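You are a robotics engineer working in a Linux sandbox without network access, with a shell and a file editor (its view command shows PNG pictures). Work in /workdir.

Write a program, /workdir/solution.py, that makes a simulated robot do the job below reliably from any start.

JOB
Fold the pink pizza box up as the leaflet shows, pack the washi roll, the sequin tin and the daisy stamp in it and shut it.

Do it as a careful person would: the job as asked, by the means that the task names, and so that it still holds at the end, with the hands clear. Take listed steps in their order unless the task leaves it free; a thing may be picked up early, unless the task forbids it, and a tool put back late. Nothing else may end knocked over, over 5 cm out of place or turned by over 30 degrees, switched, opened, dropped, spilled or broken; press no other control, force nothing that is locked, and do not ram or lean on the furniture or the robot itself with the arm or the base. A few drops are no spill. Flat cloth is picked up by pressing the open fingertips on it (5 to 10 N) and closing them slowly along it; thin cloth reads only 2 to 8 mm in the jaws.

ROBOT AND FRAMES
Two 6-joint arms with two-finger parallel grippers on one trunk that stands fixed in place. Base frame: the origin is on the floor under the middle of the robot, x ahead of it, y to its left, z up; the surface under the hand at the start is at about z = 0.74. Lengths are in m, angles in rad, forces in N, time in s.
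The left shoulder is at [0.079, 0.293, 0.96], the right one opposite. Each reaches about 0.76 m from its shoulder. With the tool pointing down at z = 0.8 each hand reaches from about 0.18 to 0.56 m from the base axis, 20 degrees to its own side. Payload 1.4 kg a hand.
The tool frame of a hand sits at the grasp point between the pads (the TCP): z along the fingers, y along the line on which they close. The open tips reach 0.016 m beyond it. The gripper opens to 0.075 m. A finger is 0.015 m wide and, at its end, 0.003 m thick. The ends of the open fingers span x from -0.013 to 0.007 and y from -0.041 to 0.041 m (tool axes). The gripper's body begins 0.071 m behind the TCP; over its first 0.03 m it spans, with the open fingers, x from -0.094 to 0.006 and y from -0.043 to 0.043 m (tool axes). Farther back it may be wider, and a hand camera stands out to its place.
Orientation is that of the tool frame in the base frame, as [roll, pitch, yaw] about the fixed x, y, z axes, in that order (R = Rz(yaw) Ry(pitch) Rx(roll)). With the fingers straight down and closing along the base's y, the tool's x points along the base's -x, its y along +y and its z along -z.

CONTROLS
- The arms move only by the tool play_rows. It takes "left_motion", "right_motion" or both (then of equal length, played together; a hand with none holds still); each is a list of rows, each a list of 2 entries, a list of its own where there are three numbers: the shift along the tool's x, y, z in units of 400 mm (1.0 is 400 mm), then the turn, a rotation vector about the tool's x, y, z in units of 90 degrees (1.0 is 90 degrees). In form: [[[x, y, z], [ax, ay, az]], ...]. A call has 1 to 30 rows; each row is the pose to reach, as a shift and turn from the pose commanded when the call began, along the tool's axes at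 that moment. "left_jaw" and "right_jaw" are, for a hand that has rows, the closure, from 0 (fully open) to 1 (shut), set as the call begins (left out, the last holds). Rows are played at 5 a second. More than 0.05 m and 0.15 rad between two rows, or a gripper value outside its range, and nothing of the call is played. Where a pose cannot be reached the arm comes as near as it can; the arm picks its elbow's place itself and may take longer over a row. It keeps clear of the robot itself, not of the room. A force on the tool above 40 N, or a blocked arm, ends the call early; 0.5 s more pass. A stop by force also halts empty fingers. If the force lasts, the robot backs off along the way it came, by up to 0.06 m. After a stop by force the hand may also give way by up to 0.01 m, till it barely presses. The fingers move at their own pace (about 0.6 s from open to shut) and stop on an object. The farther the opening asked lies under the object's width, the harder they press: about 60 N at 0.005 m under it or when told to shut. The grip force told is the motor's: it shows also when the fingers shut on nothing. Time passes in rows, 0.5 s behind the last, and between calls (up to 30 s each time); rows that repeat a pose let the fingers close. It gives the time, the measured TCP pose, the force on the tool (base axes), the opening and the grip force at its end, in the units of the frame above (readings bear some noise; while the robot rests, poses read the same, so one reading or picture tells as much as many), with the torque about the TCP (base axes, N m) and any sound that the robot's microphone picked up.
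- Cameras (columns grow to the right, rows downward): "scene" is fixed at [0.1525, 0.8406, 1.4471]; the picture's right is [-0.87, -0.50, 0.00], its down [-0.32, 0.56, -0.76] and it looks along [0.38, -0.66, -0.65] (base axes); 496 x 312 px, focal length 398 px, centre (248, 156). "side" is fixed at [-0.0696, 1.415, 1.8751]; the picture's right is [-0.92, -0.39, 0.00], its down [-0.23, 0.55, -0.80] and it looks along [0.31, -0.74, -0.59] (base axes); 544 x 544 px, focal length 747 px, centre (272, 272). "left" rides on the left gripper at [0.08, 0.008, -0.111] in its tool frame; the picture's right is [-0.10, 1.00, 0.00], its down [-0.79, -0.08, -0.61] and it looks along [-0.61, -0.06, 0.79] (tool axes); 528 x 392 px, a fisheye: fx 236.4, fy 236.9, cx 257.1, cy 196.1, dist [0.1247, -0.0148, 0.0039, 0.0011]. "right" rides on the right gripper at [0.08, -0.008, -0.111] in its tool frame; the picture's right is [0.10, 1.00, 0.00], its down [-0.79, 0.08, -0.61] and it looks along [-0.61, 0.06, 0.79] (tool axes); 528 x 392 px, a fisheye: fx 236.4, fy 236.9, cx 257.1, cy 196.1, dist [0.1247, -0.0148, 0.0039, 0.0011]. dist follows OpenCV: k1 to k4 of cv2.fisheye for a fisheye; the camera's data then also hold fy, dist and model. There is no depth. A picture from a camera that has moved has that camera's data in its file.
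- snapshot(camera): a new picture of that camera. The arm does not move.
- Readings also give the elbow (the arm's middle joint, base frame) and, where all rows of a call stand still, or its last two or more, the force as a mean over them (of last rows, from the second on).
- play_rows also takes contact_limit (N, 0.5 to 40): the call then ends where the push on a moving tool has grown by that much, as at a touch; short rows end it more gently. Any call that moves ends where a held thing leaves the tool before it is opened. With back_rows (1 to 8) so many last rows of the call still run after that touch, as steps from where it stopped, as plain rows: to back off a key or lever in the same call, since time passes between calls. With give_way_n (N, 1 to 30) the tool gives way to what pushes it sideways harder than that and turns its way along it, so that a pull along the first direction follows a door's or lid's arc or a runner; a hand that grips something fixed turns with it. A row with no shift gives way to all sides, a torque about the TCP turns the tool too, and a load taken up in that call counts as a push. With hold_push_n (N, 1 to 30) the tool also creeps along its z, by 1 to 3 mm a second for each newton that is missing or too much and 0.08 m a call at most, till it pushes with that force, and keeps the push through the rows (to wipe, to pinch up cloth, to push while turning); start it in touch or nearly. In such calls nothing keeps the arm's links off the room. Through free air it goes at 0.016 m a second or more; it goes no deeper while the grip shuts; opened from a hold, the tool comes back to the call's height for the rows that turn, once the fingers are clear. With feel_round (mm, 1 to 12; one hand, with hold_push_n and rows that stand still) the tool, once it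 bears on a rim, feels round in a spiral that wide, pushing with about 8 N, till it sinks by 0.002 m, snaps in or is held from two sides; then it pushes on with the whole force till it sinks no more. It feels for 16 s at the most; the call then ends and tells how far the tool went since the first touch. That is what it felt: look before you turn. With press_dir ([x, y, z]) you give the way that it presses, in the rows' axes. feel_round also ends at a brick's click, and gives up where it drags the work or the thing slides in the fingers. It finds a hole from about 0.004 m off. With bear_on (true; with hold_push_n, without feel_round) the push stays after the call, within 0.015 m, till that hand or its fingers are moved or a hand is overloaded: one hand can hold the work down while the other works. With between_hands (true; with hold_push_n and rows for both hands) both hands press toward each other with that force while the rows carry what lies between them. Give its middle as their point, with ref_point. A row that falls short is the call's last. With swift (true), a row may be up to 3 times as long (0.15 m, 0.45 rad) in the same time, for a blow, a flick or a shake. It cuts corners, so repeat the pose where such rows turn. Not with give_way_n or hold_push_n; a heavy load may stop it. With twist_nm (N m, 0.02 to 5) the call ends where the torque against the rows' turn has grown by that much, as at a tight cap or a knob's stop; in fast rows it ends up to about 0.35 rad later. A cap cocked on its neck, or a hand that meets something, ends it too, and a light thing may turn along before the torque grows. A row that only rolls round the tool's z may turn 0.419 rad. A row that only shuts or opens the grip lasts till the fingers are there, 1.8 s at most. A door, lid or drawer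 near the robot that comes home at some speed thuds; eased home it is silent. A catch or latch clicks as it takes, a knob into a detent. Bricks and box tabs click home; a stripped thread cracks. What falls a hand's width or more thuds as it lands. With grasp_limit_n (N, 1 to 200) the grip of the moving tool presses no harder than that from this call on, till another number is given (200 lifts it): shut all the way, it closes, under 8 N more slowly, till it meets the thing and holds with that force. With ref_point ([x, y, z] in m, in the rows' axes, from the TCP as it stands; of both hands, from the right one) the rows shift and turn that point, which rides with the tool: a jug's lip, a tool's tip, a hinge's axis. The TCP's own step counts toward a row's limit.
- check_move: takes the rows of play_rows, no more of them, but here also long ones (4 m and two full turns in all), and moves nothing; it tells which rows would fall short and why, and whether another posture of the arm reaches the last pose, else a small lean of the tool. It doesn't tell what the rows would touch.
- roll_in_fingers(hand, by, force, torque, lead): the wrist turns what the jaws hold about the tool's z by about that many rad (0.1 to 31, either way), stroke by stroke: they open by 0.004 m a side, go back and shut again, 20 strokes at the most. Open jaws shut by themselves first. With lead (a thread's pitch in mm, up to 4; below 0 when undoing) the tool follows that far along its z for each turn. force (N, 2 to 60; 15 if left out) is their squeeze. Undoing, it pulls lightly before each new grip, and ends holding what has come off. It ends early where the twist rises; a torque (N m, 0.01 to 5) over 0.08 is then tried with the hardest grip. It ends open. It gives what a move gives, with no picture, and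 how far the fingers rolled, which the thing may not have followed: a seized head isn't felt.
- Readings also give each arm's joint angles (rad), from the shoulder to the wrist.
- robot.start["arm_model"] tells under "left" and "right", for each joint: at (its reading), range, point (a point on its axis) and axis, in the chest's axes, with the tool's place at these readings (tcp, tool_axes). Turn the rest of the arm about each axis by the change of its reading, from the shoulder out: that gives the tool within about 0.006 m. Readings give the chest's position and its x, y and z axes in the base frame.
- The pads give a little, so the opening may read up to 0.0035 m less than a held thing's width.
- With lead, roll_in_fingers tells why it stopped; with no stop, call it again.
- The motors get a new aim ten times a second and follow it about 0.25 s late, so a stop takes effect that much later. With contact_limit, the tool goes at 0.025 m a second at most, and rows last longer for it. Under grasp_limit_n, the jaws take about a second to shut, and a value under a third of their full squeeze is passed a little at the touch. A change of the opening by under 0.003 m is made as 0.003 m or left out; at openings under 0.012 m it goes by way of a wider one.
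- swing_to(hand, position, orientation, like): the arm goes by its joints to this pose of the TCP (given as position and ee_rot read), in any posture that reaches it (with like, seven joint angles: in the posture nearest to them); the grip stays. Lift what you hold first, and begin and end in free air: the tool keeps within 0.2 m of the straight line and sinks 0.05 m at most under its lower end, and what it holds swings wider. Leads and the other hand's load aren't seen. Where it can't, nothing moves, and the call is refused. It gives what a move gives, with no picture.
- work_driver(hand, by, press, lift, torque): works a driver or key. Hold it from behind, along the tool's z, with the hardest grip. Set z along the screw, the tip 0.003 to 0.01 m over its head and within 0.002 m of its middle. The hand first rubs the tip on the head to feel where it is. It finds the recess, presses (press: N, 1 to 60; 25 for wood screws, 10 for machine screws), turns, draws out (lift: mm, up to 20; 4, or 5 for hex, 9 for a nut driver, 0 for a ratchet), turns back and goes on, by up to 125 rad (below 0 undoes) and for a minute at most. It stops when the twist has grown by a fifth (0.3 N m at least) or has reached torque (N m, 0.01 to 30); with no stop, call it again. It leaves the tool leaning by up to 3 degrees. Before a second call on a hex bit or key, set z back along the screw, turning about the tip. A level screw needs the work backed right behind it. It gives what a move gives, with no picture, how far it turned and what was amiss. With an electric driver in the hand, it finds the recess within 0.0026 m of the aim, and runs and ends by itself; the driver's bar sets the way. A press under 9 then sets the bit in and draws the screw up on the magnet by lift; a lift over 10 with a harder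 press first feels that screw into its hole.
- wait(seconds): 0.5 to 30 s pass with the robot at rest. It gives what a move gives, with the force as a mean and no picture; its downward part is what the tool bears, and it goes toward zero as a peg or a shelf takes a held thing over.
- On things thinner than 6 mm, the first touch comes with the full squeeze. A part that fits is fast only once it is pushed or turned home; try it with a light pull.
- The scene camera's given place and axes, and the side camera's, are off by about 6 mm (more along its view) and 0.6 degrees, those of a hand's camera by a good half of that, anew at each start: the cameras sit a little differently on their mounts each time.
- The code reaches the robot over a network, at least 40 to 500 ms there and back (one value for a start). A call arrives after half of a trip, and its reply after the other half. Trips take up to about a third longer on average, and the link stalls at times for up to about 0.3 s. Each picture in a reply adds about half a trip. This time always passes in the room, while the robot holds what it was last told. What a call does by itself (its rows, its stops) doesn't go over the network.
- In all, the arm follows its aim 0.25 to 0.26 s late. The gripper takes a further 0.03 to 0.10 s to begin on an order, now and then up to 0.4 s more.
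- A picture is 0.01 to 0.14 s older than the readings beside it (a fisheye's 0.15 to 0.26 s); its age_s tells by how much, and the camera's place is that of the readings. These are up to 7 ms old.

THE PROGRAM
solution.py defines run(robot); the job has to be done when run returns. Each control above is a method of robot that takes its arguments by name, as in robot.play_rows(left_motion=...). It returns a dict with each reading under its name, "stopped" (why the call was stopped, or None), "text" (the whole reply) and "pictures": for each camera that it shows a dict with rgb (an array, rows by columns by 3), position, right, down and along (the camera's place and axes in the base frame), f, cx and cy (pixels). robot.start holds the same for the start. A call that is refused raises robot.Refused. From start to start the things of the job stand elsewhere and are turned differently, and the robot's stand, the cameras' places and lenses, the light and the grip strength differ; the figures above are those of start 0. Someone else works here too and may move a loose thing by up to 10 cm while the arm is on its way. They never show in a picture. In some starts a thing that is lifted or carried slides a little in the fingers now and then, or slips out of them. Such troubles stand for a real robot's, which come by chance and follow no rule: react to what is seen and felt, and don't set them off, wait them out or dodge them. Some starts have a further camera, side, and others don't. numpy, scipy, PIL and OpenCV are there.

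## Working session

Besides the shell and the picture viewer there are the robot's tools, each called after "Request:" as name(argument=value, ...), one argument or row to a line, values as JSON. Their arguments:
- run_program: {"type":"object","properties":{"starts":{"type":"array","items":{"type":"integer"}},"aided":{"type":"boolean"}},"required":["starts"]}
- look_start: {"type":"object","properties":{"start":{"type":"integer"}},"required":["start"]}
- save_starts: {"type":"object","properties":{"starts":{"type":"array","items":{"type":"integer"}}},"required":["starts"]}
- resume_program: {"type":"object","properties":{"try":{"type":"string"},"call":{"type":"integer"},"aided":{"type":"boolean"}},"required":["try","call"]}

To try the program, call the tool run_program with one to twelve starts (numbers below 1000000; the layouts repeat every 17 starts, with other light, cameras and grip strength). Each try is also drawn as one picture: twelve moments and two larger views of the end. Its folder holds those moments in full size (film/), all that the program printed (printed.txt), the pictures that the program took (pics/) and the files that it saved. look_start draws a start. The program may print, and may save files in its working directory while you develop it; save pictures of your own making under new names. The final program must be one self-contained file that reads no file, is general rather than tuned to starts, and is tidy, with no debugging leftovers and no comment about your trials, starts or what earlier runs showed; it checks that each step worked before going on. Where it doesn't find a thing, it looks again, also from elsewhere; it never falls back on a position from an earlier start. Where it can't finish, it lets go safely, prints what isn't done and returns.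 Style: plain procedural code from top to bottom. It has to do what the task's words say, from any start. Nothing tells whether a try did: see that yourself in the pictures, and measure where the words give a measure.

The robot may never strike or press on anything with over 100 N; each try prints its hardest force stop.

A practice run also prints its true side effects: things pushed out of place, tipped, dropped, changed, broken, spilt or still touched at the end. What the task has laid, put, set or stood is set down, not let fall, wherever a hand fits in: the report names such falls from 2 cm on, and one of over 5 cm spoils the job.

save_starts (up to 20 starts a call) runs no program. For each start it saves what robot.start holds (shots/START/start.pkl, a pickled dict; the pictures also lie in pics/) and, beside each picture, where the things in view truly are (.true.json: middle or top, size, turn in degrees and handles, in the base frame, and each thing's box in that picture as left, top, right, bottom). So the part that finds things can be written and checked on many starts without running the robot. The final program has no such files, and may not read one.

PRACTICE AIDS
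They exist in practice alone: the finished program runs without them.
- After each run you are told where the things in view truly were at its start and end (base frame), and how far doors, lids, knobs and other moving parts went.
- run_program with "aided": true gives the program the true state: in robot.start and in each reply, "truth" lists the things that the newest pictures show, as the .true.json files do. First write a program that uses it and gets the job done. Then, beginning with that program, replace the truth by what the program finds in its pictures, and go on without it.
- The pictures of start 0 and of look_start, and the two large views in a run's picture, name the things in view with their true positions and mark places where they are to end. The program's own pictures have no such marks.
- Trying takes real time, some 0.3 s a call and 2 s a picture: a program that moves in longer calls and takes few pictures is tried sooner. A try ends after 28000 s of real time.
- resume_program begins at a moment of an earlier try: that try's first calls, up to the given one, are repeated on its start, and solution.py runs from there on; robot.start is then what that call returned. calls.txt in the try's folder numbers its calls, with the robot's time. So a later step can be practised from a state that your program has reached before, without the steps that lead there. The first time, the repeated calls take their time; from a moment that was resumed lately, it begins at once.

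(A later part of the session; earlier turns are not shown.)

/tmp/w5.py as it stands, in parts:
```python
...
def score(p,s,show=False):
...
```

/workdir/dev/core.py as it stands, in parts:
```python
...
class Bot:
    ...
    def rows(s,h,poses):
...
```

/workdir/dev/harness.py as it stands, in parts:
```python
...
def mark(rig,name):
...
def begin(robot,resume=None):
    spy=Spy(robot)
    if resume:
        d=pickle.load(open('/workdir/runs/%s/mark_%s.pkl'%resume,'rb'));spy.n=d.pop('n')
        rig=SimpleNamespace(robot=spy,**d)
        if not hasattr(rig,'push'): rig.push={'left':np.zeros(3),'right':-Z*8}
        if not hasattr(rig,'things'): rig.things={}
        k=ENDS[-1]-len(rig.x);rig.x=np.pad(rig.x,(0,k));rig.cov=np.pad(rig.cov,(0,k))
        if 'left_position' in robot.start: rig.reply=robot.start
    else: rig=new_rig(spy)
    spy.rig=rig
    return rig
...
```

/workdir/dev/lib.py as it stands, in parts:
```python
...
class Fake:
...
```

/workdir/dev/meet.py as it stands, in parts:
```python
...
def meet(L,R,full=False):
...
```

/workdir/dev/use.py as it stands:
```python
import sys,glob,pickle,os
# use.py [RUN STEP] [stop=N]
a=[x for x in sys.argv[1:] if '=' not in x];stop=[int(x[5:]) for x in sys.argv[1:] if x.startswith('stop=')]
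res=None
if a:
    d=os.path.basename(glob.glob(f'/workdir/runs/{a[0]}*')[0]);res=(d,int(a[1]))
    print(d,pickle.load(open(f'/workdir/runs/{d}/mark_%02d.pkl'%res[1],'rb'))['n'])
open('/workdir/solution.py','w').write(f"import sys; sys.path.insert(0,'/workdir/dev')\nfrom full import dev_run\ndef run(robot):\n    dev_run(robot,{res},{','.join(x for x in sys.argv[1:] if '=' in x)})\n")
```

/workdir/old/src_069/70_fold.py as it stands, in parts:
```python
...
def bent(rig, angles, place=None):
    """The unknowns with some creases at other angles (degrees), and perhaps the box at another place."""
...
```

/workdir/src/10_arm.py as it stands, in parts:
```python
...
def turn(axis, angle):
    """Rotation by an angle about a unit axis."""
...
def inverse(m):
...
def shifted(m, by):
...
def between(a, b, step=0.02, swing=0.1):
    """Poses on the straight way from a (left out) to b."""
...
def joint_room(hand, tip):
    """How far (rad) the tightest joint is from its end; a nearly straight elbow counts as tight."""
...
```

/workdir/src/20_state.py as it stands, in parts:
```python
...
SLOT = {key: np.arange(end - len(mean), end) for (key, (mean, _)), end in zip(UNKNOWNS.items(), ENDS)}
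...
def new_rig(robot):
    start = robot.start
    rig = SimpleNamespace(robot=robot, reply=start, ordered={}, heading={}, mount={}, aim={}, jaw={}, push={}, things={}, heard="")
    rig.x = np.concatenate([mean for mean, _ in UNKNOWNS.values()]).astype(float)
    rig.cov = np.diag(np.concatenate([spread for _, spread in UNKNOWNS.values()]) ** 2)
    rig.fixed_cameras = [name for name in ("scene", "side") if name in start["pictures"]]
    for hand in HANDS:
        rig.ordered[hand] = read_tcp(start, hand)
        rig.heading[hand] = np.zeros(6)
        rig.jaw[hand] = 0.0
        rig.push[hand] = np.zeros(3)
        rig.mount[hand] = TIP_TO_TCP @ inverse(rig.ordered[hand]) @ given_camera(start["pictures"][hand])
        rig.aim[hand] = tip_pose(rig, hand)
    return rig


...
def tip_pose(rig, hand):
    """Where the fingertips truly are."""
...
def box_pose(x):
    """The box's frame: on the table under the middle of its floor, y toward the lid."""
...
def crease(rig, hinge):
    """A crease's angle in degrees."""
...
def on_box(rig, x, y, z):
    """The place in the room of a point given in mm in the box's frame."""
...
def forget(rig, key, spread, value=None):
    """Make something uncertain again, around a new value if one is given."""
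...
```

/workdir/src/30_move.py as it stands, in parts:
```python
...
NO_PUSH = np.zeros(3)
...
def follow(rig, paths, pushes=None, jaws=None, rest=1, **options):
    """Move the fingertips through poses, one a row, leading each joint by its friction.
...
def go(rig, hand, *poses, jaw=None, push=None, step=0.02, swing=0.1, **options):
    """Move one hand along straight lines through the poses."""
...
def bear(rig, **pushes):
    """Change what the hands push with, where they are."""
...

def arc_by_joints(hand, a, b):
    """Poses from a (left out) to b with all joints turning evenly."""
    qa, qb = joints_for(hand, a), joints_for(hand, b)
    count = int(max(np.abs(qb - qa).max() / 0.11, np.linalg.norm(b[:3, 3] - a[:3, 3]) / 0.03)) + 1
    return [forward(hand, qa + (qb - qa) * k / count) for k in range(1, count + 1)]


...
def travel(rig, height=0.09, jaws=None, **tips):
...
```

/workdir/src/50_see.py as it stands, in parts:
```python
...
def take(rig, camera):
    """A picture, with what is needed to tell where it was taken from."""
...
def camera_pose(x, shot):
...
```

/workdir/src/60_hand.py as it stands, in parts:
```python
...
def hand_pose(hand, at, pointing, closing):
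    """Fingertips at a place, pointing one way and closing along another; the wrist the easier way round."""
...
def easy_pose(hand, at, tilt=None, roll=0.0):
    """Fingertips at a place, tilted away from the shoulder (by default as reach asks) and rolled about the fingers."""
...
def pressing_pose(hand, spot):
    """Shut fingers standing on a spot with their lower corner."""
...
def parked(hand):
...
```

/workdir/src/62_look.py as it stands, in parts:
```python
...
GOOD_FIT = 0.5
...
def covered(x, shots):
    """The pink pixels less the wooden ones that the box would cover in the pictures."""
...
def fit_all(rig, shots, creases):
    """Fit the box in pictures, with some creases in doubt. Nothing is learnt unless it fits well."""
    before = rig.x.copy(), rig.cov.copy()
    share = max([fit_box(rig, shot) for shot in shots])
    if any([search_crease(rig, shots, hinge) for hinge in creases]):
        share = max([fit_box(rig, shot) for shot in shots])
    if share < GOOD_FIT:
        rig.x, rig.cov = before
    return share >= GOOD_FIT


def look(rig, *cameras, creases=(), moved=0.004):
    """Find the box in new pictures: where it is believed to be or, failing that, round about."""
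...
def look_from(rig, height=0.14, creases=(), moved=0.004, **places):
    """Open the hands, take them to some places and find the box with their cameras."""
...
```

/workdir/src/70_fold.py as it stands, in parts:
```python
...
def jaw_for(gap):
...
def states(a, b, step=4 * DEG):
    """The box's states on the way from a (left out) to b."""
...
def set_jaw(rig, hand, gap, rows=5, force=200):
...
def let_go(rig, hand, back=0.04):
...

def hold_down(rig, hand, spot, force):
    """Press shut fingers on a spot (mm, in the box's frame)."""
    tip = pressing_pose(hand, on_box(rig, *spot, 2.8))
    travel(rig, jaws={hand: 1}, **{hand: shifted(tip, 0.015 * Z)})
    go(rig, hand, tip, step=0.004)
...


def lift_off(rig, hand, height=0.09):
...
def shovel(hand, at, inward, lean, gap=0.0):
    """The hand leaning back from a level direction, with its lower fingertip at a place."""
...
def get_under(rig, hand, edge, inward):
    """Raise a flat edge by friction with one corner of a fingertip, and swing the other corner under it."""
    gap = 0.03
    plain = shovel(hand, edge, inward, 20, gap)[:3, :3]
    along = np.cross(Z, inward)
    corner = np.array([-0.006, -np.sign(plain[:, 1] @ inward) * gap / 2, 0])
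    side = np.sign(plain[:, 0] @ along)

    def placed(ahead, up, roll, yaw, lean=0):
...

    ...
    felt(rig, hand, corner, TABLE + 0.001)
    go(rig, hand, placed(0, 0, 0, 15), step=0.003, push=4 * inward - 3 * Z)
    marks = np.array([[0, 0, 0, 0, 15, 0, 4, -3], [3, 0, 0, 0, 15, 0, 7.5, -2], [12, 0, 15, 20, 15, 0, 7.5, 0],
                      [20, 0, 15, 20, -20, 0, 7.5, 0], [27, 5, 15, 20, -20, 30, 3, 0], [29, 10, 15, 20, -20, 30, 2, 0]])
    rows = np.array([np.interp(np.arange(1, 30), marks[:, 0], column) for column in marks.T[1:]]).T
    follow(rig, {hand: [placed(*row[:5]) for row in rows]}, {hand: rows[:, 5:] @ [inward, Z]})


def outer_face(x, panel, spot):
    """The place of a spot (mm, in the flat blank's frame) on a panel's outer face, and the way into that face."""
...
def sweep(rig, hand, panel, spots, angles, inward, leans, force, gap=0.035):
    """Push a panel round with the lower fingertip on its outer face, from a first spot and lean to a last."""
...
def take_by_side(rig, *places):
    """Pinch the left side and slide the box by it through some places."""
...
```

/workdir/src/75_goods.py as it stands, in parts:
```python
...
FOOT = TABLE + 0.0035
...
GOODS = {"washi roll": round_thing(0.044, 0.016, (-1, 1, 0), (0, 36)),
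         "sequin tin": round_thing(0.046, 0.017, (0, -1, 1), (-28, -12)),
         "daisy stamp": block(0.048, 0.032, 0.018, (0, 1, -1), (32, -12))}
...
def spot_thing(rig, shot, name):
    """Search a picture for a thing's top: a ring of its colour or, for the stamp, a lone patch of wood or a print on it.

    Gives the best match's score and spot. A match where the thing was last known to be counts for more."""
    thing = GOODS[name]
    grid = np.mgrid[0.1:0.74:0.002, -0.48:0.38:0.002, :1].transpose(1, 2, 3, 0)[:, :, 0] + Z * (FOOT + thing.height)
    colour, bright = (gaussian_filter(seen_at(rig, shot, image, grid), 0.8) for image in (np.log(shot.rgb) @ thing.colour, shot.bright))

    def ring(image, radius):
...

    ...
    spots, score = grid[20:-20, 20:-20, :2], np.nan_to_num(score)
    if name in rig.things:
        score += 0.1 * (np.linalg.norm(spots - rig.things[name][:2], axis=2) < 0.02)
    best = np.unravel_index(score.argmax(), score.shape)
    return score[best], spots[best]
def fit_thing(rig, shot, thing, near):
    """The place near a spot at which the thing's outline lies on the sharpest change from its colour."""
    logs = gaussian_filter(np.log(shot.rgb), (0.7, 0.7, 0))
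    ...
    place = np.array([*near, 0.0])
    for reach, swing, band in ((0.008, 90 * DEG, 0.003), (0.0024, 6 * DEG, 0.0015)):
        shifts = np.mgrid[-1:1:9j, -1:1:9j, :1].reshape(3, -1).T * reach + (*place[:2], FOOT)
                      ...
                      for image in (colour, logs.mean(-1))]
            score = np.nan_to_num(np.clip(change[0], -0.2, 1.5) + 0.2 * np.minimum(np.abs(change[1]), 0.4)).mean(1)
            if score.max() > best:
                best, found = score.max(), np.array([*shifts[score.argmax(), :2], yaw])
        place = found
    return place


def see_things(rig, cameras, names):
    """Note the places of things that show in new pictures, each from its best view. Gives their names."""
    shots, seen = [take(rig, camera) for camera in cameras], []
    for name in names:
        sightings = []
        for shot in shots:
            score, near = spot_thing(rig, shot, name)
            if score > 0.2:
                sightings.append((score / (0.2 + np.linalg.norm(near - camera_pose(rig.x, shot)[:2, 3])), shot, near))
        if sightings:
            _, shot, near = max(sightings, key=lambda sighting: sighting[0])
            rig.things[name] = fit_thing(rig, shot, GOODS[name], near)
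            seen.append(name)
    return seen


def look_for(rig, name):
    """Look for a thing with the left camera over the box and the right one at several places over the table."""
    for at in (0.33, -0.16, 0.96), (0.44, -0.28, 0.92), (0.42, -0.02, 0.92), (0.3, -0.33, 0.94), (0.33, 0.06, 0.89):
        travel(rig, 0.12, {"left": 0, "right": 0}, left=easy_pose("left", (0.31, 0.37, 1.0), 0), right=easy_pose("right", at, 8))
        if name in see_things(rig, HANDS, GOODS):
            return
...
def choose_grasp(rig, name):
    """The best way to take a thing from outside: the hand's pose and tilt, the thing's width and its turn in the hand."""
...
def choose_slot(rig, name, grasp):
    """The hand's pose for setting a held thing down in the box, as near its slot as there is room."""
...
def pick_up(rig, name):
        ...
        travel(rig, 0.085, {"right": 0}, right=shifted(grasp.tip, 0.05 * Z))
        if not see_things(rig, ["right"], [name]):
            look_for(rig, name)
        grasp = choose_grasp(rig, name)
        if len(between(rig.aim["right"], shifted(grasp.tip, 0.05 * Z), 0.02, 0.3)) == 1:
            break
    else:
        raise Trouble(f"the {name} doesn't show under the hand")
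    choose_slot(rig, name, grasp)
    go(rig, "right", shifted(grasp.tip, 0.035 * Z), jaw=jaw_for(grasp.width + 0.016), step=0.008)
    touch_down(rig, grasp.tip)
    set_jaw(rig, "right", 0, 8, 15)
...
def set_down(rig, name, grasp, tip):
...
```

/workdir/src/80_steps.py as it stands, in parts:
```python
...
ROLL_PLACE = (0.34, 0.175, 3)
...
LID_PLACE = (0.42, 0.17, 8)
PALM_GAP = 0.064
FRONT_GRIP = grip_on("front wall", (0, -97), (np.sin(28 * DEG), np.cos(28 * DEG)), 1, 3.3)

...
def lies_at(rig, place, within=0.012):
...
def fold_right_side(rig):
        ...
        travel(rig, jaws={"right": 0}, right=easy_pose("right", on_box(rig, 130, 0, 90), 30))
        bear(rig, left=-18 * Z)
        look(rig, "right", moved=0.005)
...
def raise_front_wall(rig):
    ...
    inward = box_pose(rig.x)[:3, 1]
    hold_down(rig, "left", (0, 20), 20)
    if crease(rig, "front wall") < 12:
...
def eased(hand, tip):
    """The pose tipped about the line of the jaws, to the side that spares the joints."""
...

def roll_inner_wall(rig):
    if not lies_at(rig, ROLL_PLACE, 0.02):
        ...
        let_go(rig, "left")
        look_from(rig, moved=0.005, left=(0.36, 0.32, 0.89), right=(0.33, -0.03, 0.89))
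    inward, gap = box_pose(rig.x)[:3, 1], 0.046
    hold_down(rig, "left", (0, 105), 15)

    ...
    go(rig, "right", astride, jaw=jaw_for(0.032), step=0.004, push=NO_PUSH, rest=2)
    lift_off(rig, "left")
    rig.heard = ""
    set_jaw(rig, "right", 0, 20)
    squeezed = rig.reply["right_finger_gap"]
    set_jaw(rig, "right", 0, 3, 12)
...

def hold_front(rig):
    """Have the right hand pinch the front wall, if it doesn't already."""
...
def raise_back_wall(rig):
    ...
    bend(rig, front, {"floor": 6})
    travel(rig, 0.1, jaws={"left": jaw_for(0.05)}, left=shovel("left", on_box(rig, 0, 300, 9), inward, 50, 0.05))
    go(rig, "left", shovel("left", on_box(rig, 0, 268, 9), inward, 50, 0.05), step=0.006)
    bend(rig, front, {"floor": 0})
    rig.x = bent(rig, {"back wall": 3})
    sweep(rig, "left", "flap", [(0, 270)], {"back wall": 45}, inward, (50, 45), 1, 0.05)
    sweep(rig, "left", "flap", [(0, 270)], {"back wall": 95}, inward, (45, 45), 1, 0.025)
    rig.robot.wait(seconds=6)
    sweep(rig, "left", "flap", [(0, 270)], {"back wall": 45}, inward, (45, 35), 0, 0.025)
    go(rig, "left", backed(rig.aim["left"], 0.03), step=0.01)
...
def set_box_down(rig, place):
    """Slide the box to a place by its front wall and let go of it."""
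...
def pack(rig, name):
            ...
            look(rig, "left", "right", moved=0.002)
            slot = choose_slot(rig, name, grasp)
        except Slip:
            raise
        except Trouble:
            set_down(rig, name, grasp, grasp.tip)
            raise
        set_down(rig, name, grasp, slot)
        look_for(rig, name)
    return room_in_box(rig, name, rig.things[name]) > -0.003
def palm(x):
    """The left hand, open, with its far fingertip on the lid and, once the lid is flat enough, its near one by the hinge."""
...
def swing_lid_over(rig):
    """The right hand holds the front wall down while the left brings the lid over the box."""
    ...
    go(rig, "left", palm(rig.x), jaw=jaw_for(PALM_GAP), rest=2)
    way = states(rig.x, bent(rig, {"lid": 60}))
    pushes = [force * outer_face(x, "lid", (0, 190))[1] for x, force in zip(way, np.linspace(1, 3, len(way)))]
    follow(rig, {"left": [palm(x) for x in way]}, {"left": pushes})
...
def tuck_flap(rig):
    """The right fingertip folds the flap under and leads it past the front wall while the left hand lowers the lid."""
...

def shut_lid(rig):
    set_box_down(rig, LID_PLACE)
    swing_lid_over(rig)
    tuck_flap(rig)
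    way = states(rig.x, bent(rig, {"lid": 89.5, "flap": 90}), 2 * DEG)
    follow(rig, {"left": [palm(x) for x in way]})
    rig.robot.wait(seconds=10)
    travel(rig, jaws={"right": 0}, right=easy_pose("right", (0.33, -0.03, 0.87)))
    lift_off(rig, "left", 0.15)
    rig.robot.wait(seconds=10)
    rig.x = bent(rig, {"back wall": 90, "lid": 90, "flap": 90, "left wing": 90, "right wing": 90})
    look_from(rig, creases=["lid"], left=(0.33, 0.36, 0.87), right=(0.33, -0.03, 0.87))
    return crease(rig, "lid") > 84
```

View /workdir/v/a.png

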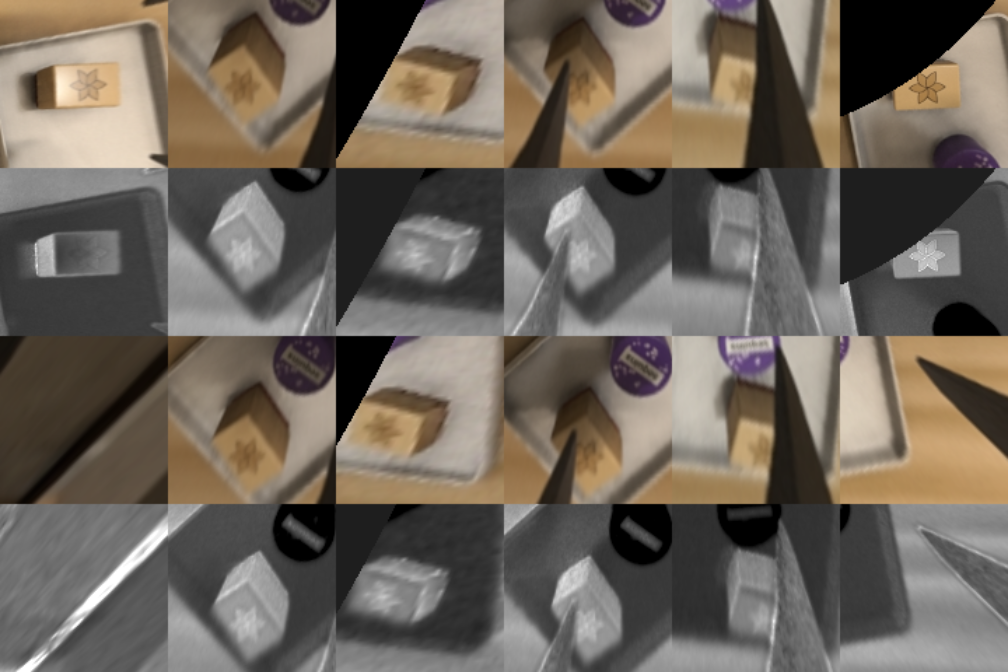

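```bash
cd /workdir; python3 - <<'E'
s=open('src/75_goods.py').read()
s=s.replace('''    """The place near a spot at which the thing's outline lies on the sharpest change from its colour."""''','''    """The place near a spot at which the thing's outline lies on the sharpest change from its colour, and that change."""''')
s=s.replace('''            score = np.nan_to_num(np.clip(change[0], -0.2, 1.5) + 0.2 * np.minimum(np.abs(change[1]), 0.4)).mean(1)
            if score.max() > best:
                best, found = score.max(), np.array([*shifts[score.argmax(), :2], yaw])
        place = found
    return place
''','''            steps = np.nan_to_num(np.clip(change[0], -0.2, 1.5) + 0.2 * np.minimum(np.abs(change[1]), 0.4))
            k = steps.mean(1).argmax()
            if steps[k].mean() > best:
                best, found, sharpness = steps[k].mean(), np.array([*shifts[k, :2], yaw]), np.percentile(steps[k], 30)
        place = found
    return place, sharpness
''')
s=s.replace("for reach, swing, band in ((0.008, 90 * DEG, 0.003), (0.0024, 6 * DEG, 0.0015)):","for reach, swing, band in ((0.014, 90 * DEG, 0.0035), (0.004, 12 * DEG, 0.002), (0.0012, 3 * DEG, 0.0015)):")
s=s.replace("[:, :, 0] + Z * (FOOT + thing.height)","[:, :, 0] + Z * (FOOT + 0.75 * thing.height)")
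open('src/75_goods.py','w').write(s)
E
cat > dev/goodseval.py <<'E'
import sys,glob,pickle; sys.path.insert(0,'/workdir/dev')
from harness import *
D=pickle.load(open('/workdir/dev/goods.pkl','rb'));names=[n for n in GOODS if n[:2] in sys.argv[1]]
seen={};rng=np.random.default_rng(0)
for d in D:
    key=(d['run'],d['cam'],d['hover'],tuple(np.round(d['rig']['aim'][d['cam']][:3,3],2)),tuple(tuple(np.round(t['centre'],2)) for t in d['known'].values()))
    seen.setdefault(key,d)
for name in names:
    good=[];bad=[];true=[];rand=[]
    for d in seen.values():
        rig=SimpleNamespace(**d['rig']);rig.things={};rig.robot=Fake({'pictures':d['pic']});shot=take(rig,d['cam'])
        s,near=spot_thing(rig,shot,name);t=d['known'].get(name)
        if t is None or t['centre'][2]>0.77: continue
        p,f=fit_thing(rig,shot,GOODS[name],near)
        e=np.linalg.norm(p[:2]-t['centre'][:2]);tag=f"{d['run'][1:3]}.{d['run'][9:]}:{d['n']}{d['cam'][0]}{'H' if d['hover'] else ''}"
        (good if e<0.013 else bad).append((round(float(s),2),round(float(f),2),round(e*1e3),tag))
        p,f=fit_thing(rig,shot,GOODS[name],np.array(t['centre'][:2]));true.append((round(float(f),2),round(np.linalg.norm(p[:2]-t['centre'][:2])*1e3),tag))
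        a=rng.uniform(0,7);p,f=fit_thing(rig,shot,GOODS[name],np.array(t['centre'][:2])+rng.uniform(.05,.1)*np.array([np.cos(a),np.sin(a)]));rand.append((round(float(f),2),tag))
    pr=lambda L:' '.join('/'.join(map(str,x)) for x in L)
    print(name,len(good),'weak hits',pr(sorted(good)[:8]),'\n weak fits',pr(sorted(good,key=lambda x:x[1])[:10]),'\n medians',np.median([g[:3] for g in good],0));print(' false',pr(sorted(bad)[::-1][:8]),'\n false by fit',pr(sorted(bad,key=lambda x:-x[1])[:5]),'\n random',pr(sorted(rand)[::-1][:6]),'\n at truth',pr([x for x in true if '14:41' in x[2]]))
E
time python3 dev/goodseval.py wa,se,da | cut -c1-420
```

```text
washi roll 65 weak hits 0.08/0.01/2/80.4:432rH 0.3/0.09/7/80.3:350r 0.36/0.19/3/80.5:402r 0.36/0.29/3/80.14:388l 0.36/0.3/2/80.14:408l 0.37/0.11/9/80.3:409r 0.37/0.13/7/80.5:422r 0.38/0.07/2/79.0:412r 
 weak fits 0.08/0.01/2/80.4:432rH 0.4/0.06/5/80.3:389r 0.4/0.07/2/78.0:409r 0.38/0.07/2/79.0:412r 0.41/0.09/5/80.1:541r 0.3/0.09/7/80.3:350r 0.4/0.1/11/80.14:409r 0.4/0.1/10/80.4:467r 0.4/0.11/3/79.0:429r 0.41/0.11/5/80.1:518r 
 medians [0.41 0.26 5.  ]
 false 0.0/0.0/705/76.0:415rH 0.0/0.0/705/76.0:393rH 0.0/0.0/694/80.1:526rH 0.0/0.0/694/80.1:524r 0.0/0.0/694/80.1:503rH 0.0/0.0/689/79.0:414rH 0.0/0.0/689/78.0:414rH 0.0/0.0/689/78.0:394rH 
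 false by fit 0.0/0.0/705/76.0:393rH 0.0/0.0/705/76.0:415rH 0.0/0.0/416/78.0:371l 0.0/0.0/689/78.0:394rH 0.0/0.0/689/78.0:414rH 
 random 0.04/80.4:409l 0.04/76.0:373rH 0.02/79.0:412r 0.02/77.0:374rH 0.01/80.5:449r 0.01/80.5:448l 
 at truth 0.0/19/80.14:414rH 0.0/9/80.14:419rH
sequin tin 63 weak hits 0.24/0.11/11/77.0:371l 0.25/0.13/7/80.5:387rH 0.27/0.08/5/80.14:409r 0.27/0.1/11/80.3:366l 0.28/0.1/9/80.3:349l 0.28/0.13/3/80.14:389r 0.28/0.15/8/77.0:372r 0.29/0.15/2/80.14:372r 
 weak fits 0.37/0.06/7/80.3:372rH 0.42/0.06/7/80.3:374rH 0.38/0.06/4/80.4:412rH 0.44/0.06/2/80.4:432rH 0.3/0.07/5/80.14:371l 0.27/0.08/5/80.14:409r 0.32/0.09/5/80.14:388l 0.31/0.09/1/80.4:427r 0.39/0.1/9/80.1:503rH 0.28/0.1/9/80.3:349l 
 medians [0.36 0.14 6.  ]
 false 0.09/0.01/160/80.4:452rH 0.07/0.02/273/80.1:480l 0.07/0.02/272/80.1:457l 0.07/0.01/272/80.1:497l 0.06/0.02/472/80.3:350r 0.05/0.03/515/80.3:367r 0.03/0.01/227/78.0:388l 0.03/0.01/221/78.0:371l 
 false by fit 0.05/0.03/515/80.3:367r 0.01/0.02/31/76.0:409r 0.07/0.02/272/80.1:457l 0.07/0.02/273/80.1:480l 0.06/0.02/472/80.3:350r 
 random 0.03/80.5:449r 0.02/80.4:432rH 0.02/80.4:412rH 0.02/80.3:389r 0.02/80.1:517l 0.02/80.14:409r 
 at truth 0.0/16/80.14:414rH -0.0/24/80.14:419rH
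daisy stamp 66 weak hits 0.2/0.05/7/80.14:414rH 0.22/0.04/11/80.4:412rH 0.22/0.14/10/77.0:374rH 0.24/0.04/10/80.5:407rH 0.24/0.14/10/76.0:373rH 0.24/0.15/9/78.0:374rH 0.25/0.04/11/80.4:432rH 0.25/0.05/9/80.1:517l 
 weak fits 0.26/0.02/2/80.1:480l 0.53/0.02/7/80.1:541r 0.58/0.03/6/79.0:429r 0.28/0.03/5/80.3:372rH 0.22/0.04/11/80.4:412rH 0.25/0.04/11/80.4:432rH 0.29/0.04/12/80.5:387rH 0.24/0.04/10/80.5:407rH 0.51/0.04/7/80.5:449r 0.38/0.05/9/80.1:457l 
 medians [0.48  0.075 7.   ]
 false 0.47/0.03/13/80.4:467r 0.32/0.04/23/80.1:498r 0.32/0.04/17/80.1:503rH 0.26/0.05/13/79.0:411l 0.26/0.05/13/78.0:408l 0.2/0.02/22/78.0:388l 0.2/-0.0/38/80.14:419rH 0.15/0.04/20/78.0:371l 
 false by fit 0.12/0.07/20/80.1:460rH 0.26/0.05/13/78.0:408l 0.26/0.05/13/79.0:411l 0.15/0.04/20/78.0:371l 0.32/0.04/23/80.1:498r 
 random 0.03/80.5:449r 0.03/80.1:458r 0.02/80.4:467r 0.02/80.4:466l 0.02/80.3:374rH 0.02/79.0:429r 
 at truth 0.12/4/80.14:414rH 0.13/4/80.14:419rH
real	3m59.910s
user	3m53.694s
sys	0m6.099s
```

```bash
cd /workdir; python3 - <<'E'
def sub(f,a,b):
    s=open(f).read();assert a in s,(f,a);open(f,'w').write(s.replace(a,b,1))
f='src/75_goods.py'
sub(f,'''    if name in rig.things:
        score += 0.1 * (np.linalg.norm(spots - rig.things[name][:2], axis=2) < 0.02)
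''','')
sub(f,"Gives the best match's score and spot. A match where the thing was last known to be counts for more.","Gives the best match's score and spot.")
s=open(f).read();a=s.index('def see_things');b=s.index('def look_for')
s=s[:a]+'''def see_things(rig, cameras, names):
    """Note the places of things that show in new pictures, each from its best view. Gives their names."""
    shots, seen = [take(rig, camera) for camera in cameras], []
    for name in names:
        sightings = []
        for shot in shots:
            score, near = spot_thing(rig, shot, name)
            guesses = [(near, -1)] if score > 0.2 else []
            if name in rig.things and (not guesses or np.linalg.norm(near - rig.things[name][:2]) > 0.012):
                guesses.append((rig.things[name][:2], 0.06))
            for guess, least in guesses:
                place, sharpness = fit_thing(rig, shot, GOODS[name], guess)
                if sharpness > least:
                    sightings.append(((sharpness + 0.02) / (0.1 + np.linalg.norm(guess - camera_pose(rig.x, shot)[:2, 3])), place))
        if sightings:
            rig.things[name] = max(sightings, key=lambda sighting: sighting[0])[1]
            seen.append(name)
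    return seen


'''+s[b:];open(f,'w').write(s)

# steadier holds
f='src/70_fold.py'
sub(f,'''def hold_down(rig, hand, spot, force):
    """Press shut fingers on a spot (mm, in the box's frame)."""
    tip = pressing_pose(hand, on_box(rig, *spot, 2.8))
''','''def hold_down(rig, hand, spot, force, lean=0):
    """Press shut fingers on a spot (mm, in the box's frame), the wrist leaning toward the box's back."""
    tip = pressing_pose(hand, on_box(rig, *spot, 2.8))
    tip[:3, :3] = turn(box_pose(rig.x)[:3, 0], -lean * DEG) @ tip[:3, :3]
''')
sub(f,'''    """Raise a flat edge by friction with one corner of a fingertip, and swing the other corner under it."""
    gap = 0.03
''','''    """Raise a flat edge by friction with one corner of a fingertip, and swing the other corner under it.

    The other hand, which holds the box down, braces it against the push."""
    gap, other = 0.03, "left" if hand == "right" else "right"
    held = rig.push[other]
''')
sub(f,'''    go(rig, hand, placed(0, 0, 0, 15), step=0.003, push=4 * inward - 3 * Z)
''','''    bear(rig, **{other: held - 4 * inward})
    go(rig, hand, placed(0, 0, 0, 15), step=0.003, push=4 * inward - 3 * Z)
''')
sub(f,'''{hand: rows[:, 5:] @ [inward, Z]})
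''','''{hand: rows[:, 5:] @ [inward, Z]})
    bear(rig, **{other: held})
''')
f='src/80_steps.py'
sub(f,'bear(rig, left=-18 * Z)','bear(rig, left=-22 * Z)')
sub(f,'hold_down(rig, "left", (0, 20), 20)','hold_down(rig, "left", (0, 20), 20, 10)')
sub(f,'hold_down(rig, "left", (0, 105), 15)','hold_down(rig, "left", (0, 105), 15, 10)')
sub(f,'''look_from(rig, moved=0.005, left=(0.36, 0.32, 0.89), right=(0.33, -0.03, 0.89))''','''look_from(rig, moved=0.005, left=(0.36, 0.34, 0.89), right=(0.33, -0.08, 0.89))''')
sub(f,'''    lift_off(rig, "left")
    rig.heard = ""
''','''    lift_off(rig, "left")
    travel(rig, left=easy_pose("left", (0.36, 0.36, 0.89)))
    rig.heard = ""
''')
E
python3 - <<'E'
import sys,pickle; sys.path.insert(0,'/workdir/dev')
from meet import *
# back wall sweep variants
for run in ('080_start3','080_start4','080_start5','080_start14'):
    L=pickle.load(open(f'/workdir/runs/{run}/log.pkl','rb'))
    e=[e for e in L if e['name']=='wait' and e['stack'][1][0]=='raise_back_wall'][0]
    rig=SimpleNamespace(**e['rig']);inward=-box_pose(rig.x)[:3,1];R=rig.ordered['right']@inverse(TIP_TO_TCP);Lt=rig.ordered['left']@inverse(TIP_TO_TCP)
    ref=shovel('left',outer_face(rig.x,'flap',(0,270))[0],inward,45,0.025);out=[]
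    for ang,spot,lean in ((95,(0,270),45),(92,(0,270),45),(95,(0,235),45),(95,(0,215),45),(95,(-30,235),45),(95,(30,235),45),(92,(0,230),45),(90,(0,270),45)):
        t=shovel('left',outer_face(bent(rig,{'back wall':ang}),'flap',spot)[0],inward,lean,0.025)
        out.append('%.0f(%.2f)'%(meet(shifted(t,Lt[:3,3]-ref[:3,3]),R)*1e3,joint_room('left',t)))
    print(run,out)
E
```

```text
080_start3 ['-2(0.78)', '9(0.79)', '14(0.82)', '22(0.82)', '23(0.83)', '17(0.76)', '23(0.81)', '16(0.79)']
080_start4 ['31(0.78)', '41(0.78)', '35(0.82)', '43(0.82)', '46(0.83)', '34(0.75)', '45(0.81)', '48(0.79)']
080_start5 ['28(0.79)', '39(0.79)', '37(0.82)', '48(0.82)', '47(0.83)', '38(0.76)', '47(0.81)', '45(0.79)']
080_start14 ['15(0.79)', '25(0.79)', '24(0.82)', '36(0.82)', '35(0.84)', '26(0.76)', '34(0.81)', '32(0.79)']
```

```bash
cd /workdir; python3 - <<'E'
def sub(f,a,b,n=1):
    s=open(f).read();assert a in s,(f,a);open(f,'w').write(s.replace(a,b) if n==0 else s.replace(a,b,n))
sub('src/20_state.py','things={}, heard="")','things={},\n                          shapes=[], heard="")')
sub('dev/harness.py',"        if not hasattr(rig,'things'): rig.things={}\n","        if not hasattr(rig,'shapes'): rig.shapes=[]\n")
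sub('src/30_move.py','''def arc_by_joints''','''def pause(rig, seconds):
    rig.reply = rig.robot.wait(seconds=seconds)
    rig.heard += rig.reply.get("heard") or ""


def arc_by_joints''')
f='src/62_look.py'
sub(f,'''    """Fit the box in pictures, with some creases in doubt. Nothing is learnt unless it fits well."""
    before = rig.x.copy(), rig.cov.copy()
''','''    """Fit the box in pictures, with some creases in doubt. Nothing is learnt unless it fits well.

    Where a step has named shapes that the box may have taken, the one that explains the pictures best is fitted."""
    before = rig.x.copy(), rig.cov.copy()
    for hinge, angle in max(rig.shapes, key=lambda shape: covered(bent(rig, shape), shots), default={}).items():
        forget(rig, hinge, (1.5 if angle == 90 else 6) * DEG, angle * DEG)
''')
sub(f,'''        rig.x, rig.cov = before
    return share >= GOOD_FIT
''','''        rig.x, rig.cov = before
        return False
    rig.shapes = []
    return True
''')
f='src/80_steps.py'
s=open(f).read()
import re
s=re.sub(r'rig\.robot\.wait\(seconds=(\d+)\)',r'pause(rig, \1)',s)
a=s.index('def roll_inner_wall');b=s.index('def hold_front')
s=s[:a]+'''def roll_over(rig):
    """With the right hand, push the inner wall over into the box, squeeze it to the front wall and press it down."""
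    inward, gap = box_pose(rig.x)[:3, 1], 0.046
    hold_down(rig, "left", (0, 105), 15, 10)

    def rolling(wall, rolled, lean):
        top = min(0.65 * rolled, 95)
        x = bent(rig, {"front wall": wall, "wall top": top, "inner wall": rolled - top})
        return eased("right", shovel("right", outer_face(x, "inner wall", (0, -160))[0], inward, lean, -gap - 0.002))

    # The front wall's angle, how far the inner wall is rolled, the hand's lean, its push inward and down.
    marks = [(50, 0, 35, 0, 0), (90, 0, 30, 0.5, 0), (90, 30, 25, 3.2, 2.8), (90, 60, 20, 2, 5),
             (90, 80, 12, -1.5, 6), (90, 100, 6, -3.5, 5.5), (90, 135, 0, -4, 4)]
    rolled = crease(rig, "wall top") + crease(rig, "inner wall")
    if rolled > 25:
        marks = [(crease(rig, "front wall"), rolled, 25, 0, 0), (90, rolled, 15, 2, 2)] + [mark for mark in marks if mark[1] > rolled]
    rig.shapes = [dict.fromkeys(FRONT_CORNER, 90), {"front wall": 48, "wall top": 56, "inner wall": 35},
                  {"front wall": 50, "wall top": 0, "inner wall": 0}]
    travel(rig, 0.1, jaws={"right": jaw_for(gap)}, right=shifted(rolling(*marks[0][:3]), -0.03 * inward))
    go(rig, "right", rolling(*marks[0][:3]), step=0.008)
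    for a, b in zip(marks, marks[1:]):
        rows = np.linspace(a, b, 9)[1:]
        follow(rig, {"right": [rolling(*row[:3]) for row in rows]}, {"right": rows[:, 3:] @ [inward, -Z]})
    astride = eased("right", hand_pose("right", on_box(rig, 0, -55.6, 28), -Z, inward))
    go(rig, "right", astride, jaw=jaw_for(0.032), step=0.004, push=NO_PUSH, rest=2)
    lift_off(rig, "left")
    travel(rig, left=easy_pose("left", (0.36, 0.34, 0.89)))
    rig.heard = ""
    set_jaw(rig, "right", 0, 20)
    doubled = 0.005 < rig.reply["right_finger_gap"] < 0.012
    set_jaw(rig, "right", 0, 3, 12)
    for push in (14, 17, 20, 23):
        if doubled and "click" not in rig.heard and tip_pose(rig, "right")[2, 3] > TABLE + 0.016:
            bear(rig, right=-push * Z)
    bear(rig, right=NO_PUSH)
    set_jaw(rig, "right", 0.04)
    lift_off(rig, "right", 0.1)
    rig.x[SLOT["box"][:2]] += 0.012 * inward[:2]


def press_home(rig):
    """With both open fingertips of the left hand, press on the wall's top till the tabs are home."""
    on_top = hand_pose("left", on_box(rig, 0, -64.5, 51), -Z, box_pose(rig.x)[:3, 0])
    travel(rig, right=parked("right"))
    travel(rig, 0.1, {"left": 0}, left=shifted(on_top, 0.012 * Z))
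    go(rig, "left", on_top, step=0.003)
    bear(rig, left=-8 * Z)
    for push in (16, 20, 24):
        bear(rig, left=-push * Z)
        pause(rig, 5)
        if "click" in rig.heard:
            break
    lift_off(rig, "left", 0.1)


def roll_inner_wall(rig):
    cameras = {"left": (0.36, 0.34, 0.89), "right": (0.33, -0.08, 0.89)}
    if not lies_at(rig, ROLL_PLACE, 0.025):
        travel(rig, 0.14, right=easy_pose("right", (0.33, -0.1, 0.89)))
        take_by_side(rig, ROLL_PLACE)
        let_go(rig, "left")
        look_from(rig, moved=0.005, **cameras)
    if crease(rig, "front wall") < 80:
        roll_over(rig)
        look_from(rig, creases=["front wall"], moved=0.01, **cameras)
    if crease(rig, "front wall") > 80:
        press_home(rig)
        look_from(rig, creases=["front wall"], **cameras)
    return crease(rig, "front wall") > 80


'''+s[b:]
s=s.replace('''FRONT_GRIP = ''','''FRONT_CORNER = ["front wall", "wall top", "inner wall", "left side", "right side", "left front ear", "right front ear"]
FRONT_GRIP = ''',1)
s=s.replace('''    sweep(rig, "left", "flap", [(0, 270)], {"back wall": 95}, inward, (45, 45), 1, 0.025)
    pause(rig, 6)
    sweep(rig, "left", "flap", [(0, 270)], {"back wall": 45}, inward, (45, 35), 0, 0.025)''','''    sweep(rig, "left", "flap", [(-20, 270)], {"back wall": 92}, inward, (45, 45), 1, 0.025)
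    pause(rig, 6)
    sweep(rig, "left", "flap", [(-20, 270)], {"back wall": 45}, inward, (45, 35), 0, 0.025)''')
s=s.replace('on_box(rig, 0, 300, 9)','on_box(rig, -20, 300, 9)').replace('on_box(rig, 0, 268, 9)','on_box(rig, -20, 268, 9)').replace('"flap", [(0, 270)], {"back wall": 45}, inward, (50, 45)','"flap", [(-20, 270)], {"back wall": 45}, inward, (50, 45)')
s=s.replace('''            slot = choose_slot(rig, name, grasp)
        except Slip:
            raise
        except Trouble:
            set_down(rig, name, grasp, grasp.tip)
            raise
        set_down(rig, name, grasp, slot)
''','''            set_down(rig, name, grasp, choose_slot(rig, name, grasp))
        except Trouble as trouble:
            if rig.jaw["right"] == 1 and not isinstance(trouble, Slip):
                set_down(rig, name, grasp, grasp.tip)
            raise
''')
a=s.index('def shut_lid')
s=s[:a]+'''def shut_lid(rig):
    if crease(rig, "lid") < 30:
        set_box_down(rig, LID_PLACE)
    if crease(rig, "lid") < 84:
        rig.shapes = [dict.fromkeys(["back wall", "lid", "flap", "left wing", "right wing"], 90)]
        rig.shapes += [{"back wall": wall, "lid": lid, "flap": 60} for wall in (35, 50, 65, 80) for lid in (0, 35, 53, 70)]
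        swing_lid_over(rig)
        tuck_flap(rig)
        way = states(rig.x, bent(rig, {"lid": 89.5, "flap": 90}), 2 * DEG)
        follow(rig, {"left": [palm(x) for x in way]})
        pause(rig, 10)
        travel(rig, jaws={"right": 0}, right=easy_pose("right", (0.33, -0.03, 0.87)))
        lift_off(rig, "left", 0.2)
        pause(rig, 5)
        look_from(rig, 0.2, ["lid"], left=(0.33, 0.36, 0.87), right=(0.33, -0.03, 0.87))
    return crease(rig, "lid") > 84
'''
s=s.replace('''    way = states(rig.x, bent(rig, {"lid": 60}))
''','''    way = states(rig.x, bent(rig, {"lid": 60}))
''')
open(f,'w').write(s)
sub('src/75_goods.py','''        if not see_things(rig, ["right"], [name]):
            look_for(rig, name)
        grasp = choose_grasp(rig, name)
        if len(between(rig.aim["right"], shifted(grasp.tip, 0.05 * Z), 0.02, 0.3)) == 1:
            break
''','''        if not see_things(rig, ["right"], [name]):
            look_for(rig, name)
        before, grasp = grasp, choose_grasp(rig, name)
        if len(between(before.tip, grasp.tip, 0.02, 0.3)) == 1:
            break
''')
sub('src/75_goods.py','''    go(rig, "right", shifted(grasp.tip, 0.035 * Z), jaw=jaw_for(grasp.width + 0.016), step=0.008)
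''','''    go(rig, "right", shifted(grasp.tip, 0.05 * Z), shifted(grasp.tip, 0.035 * Z), jaw=jaw_for(grasp.width + 0.016))
''')
E
python3 dev/use.py tries=3
```

```text
(no output)
```

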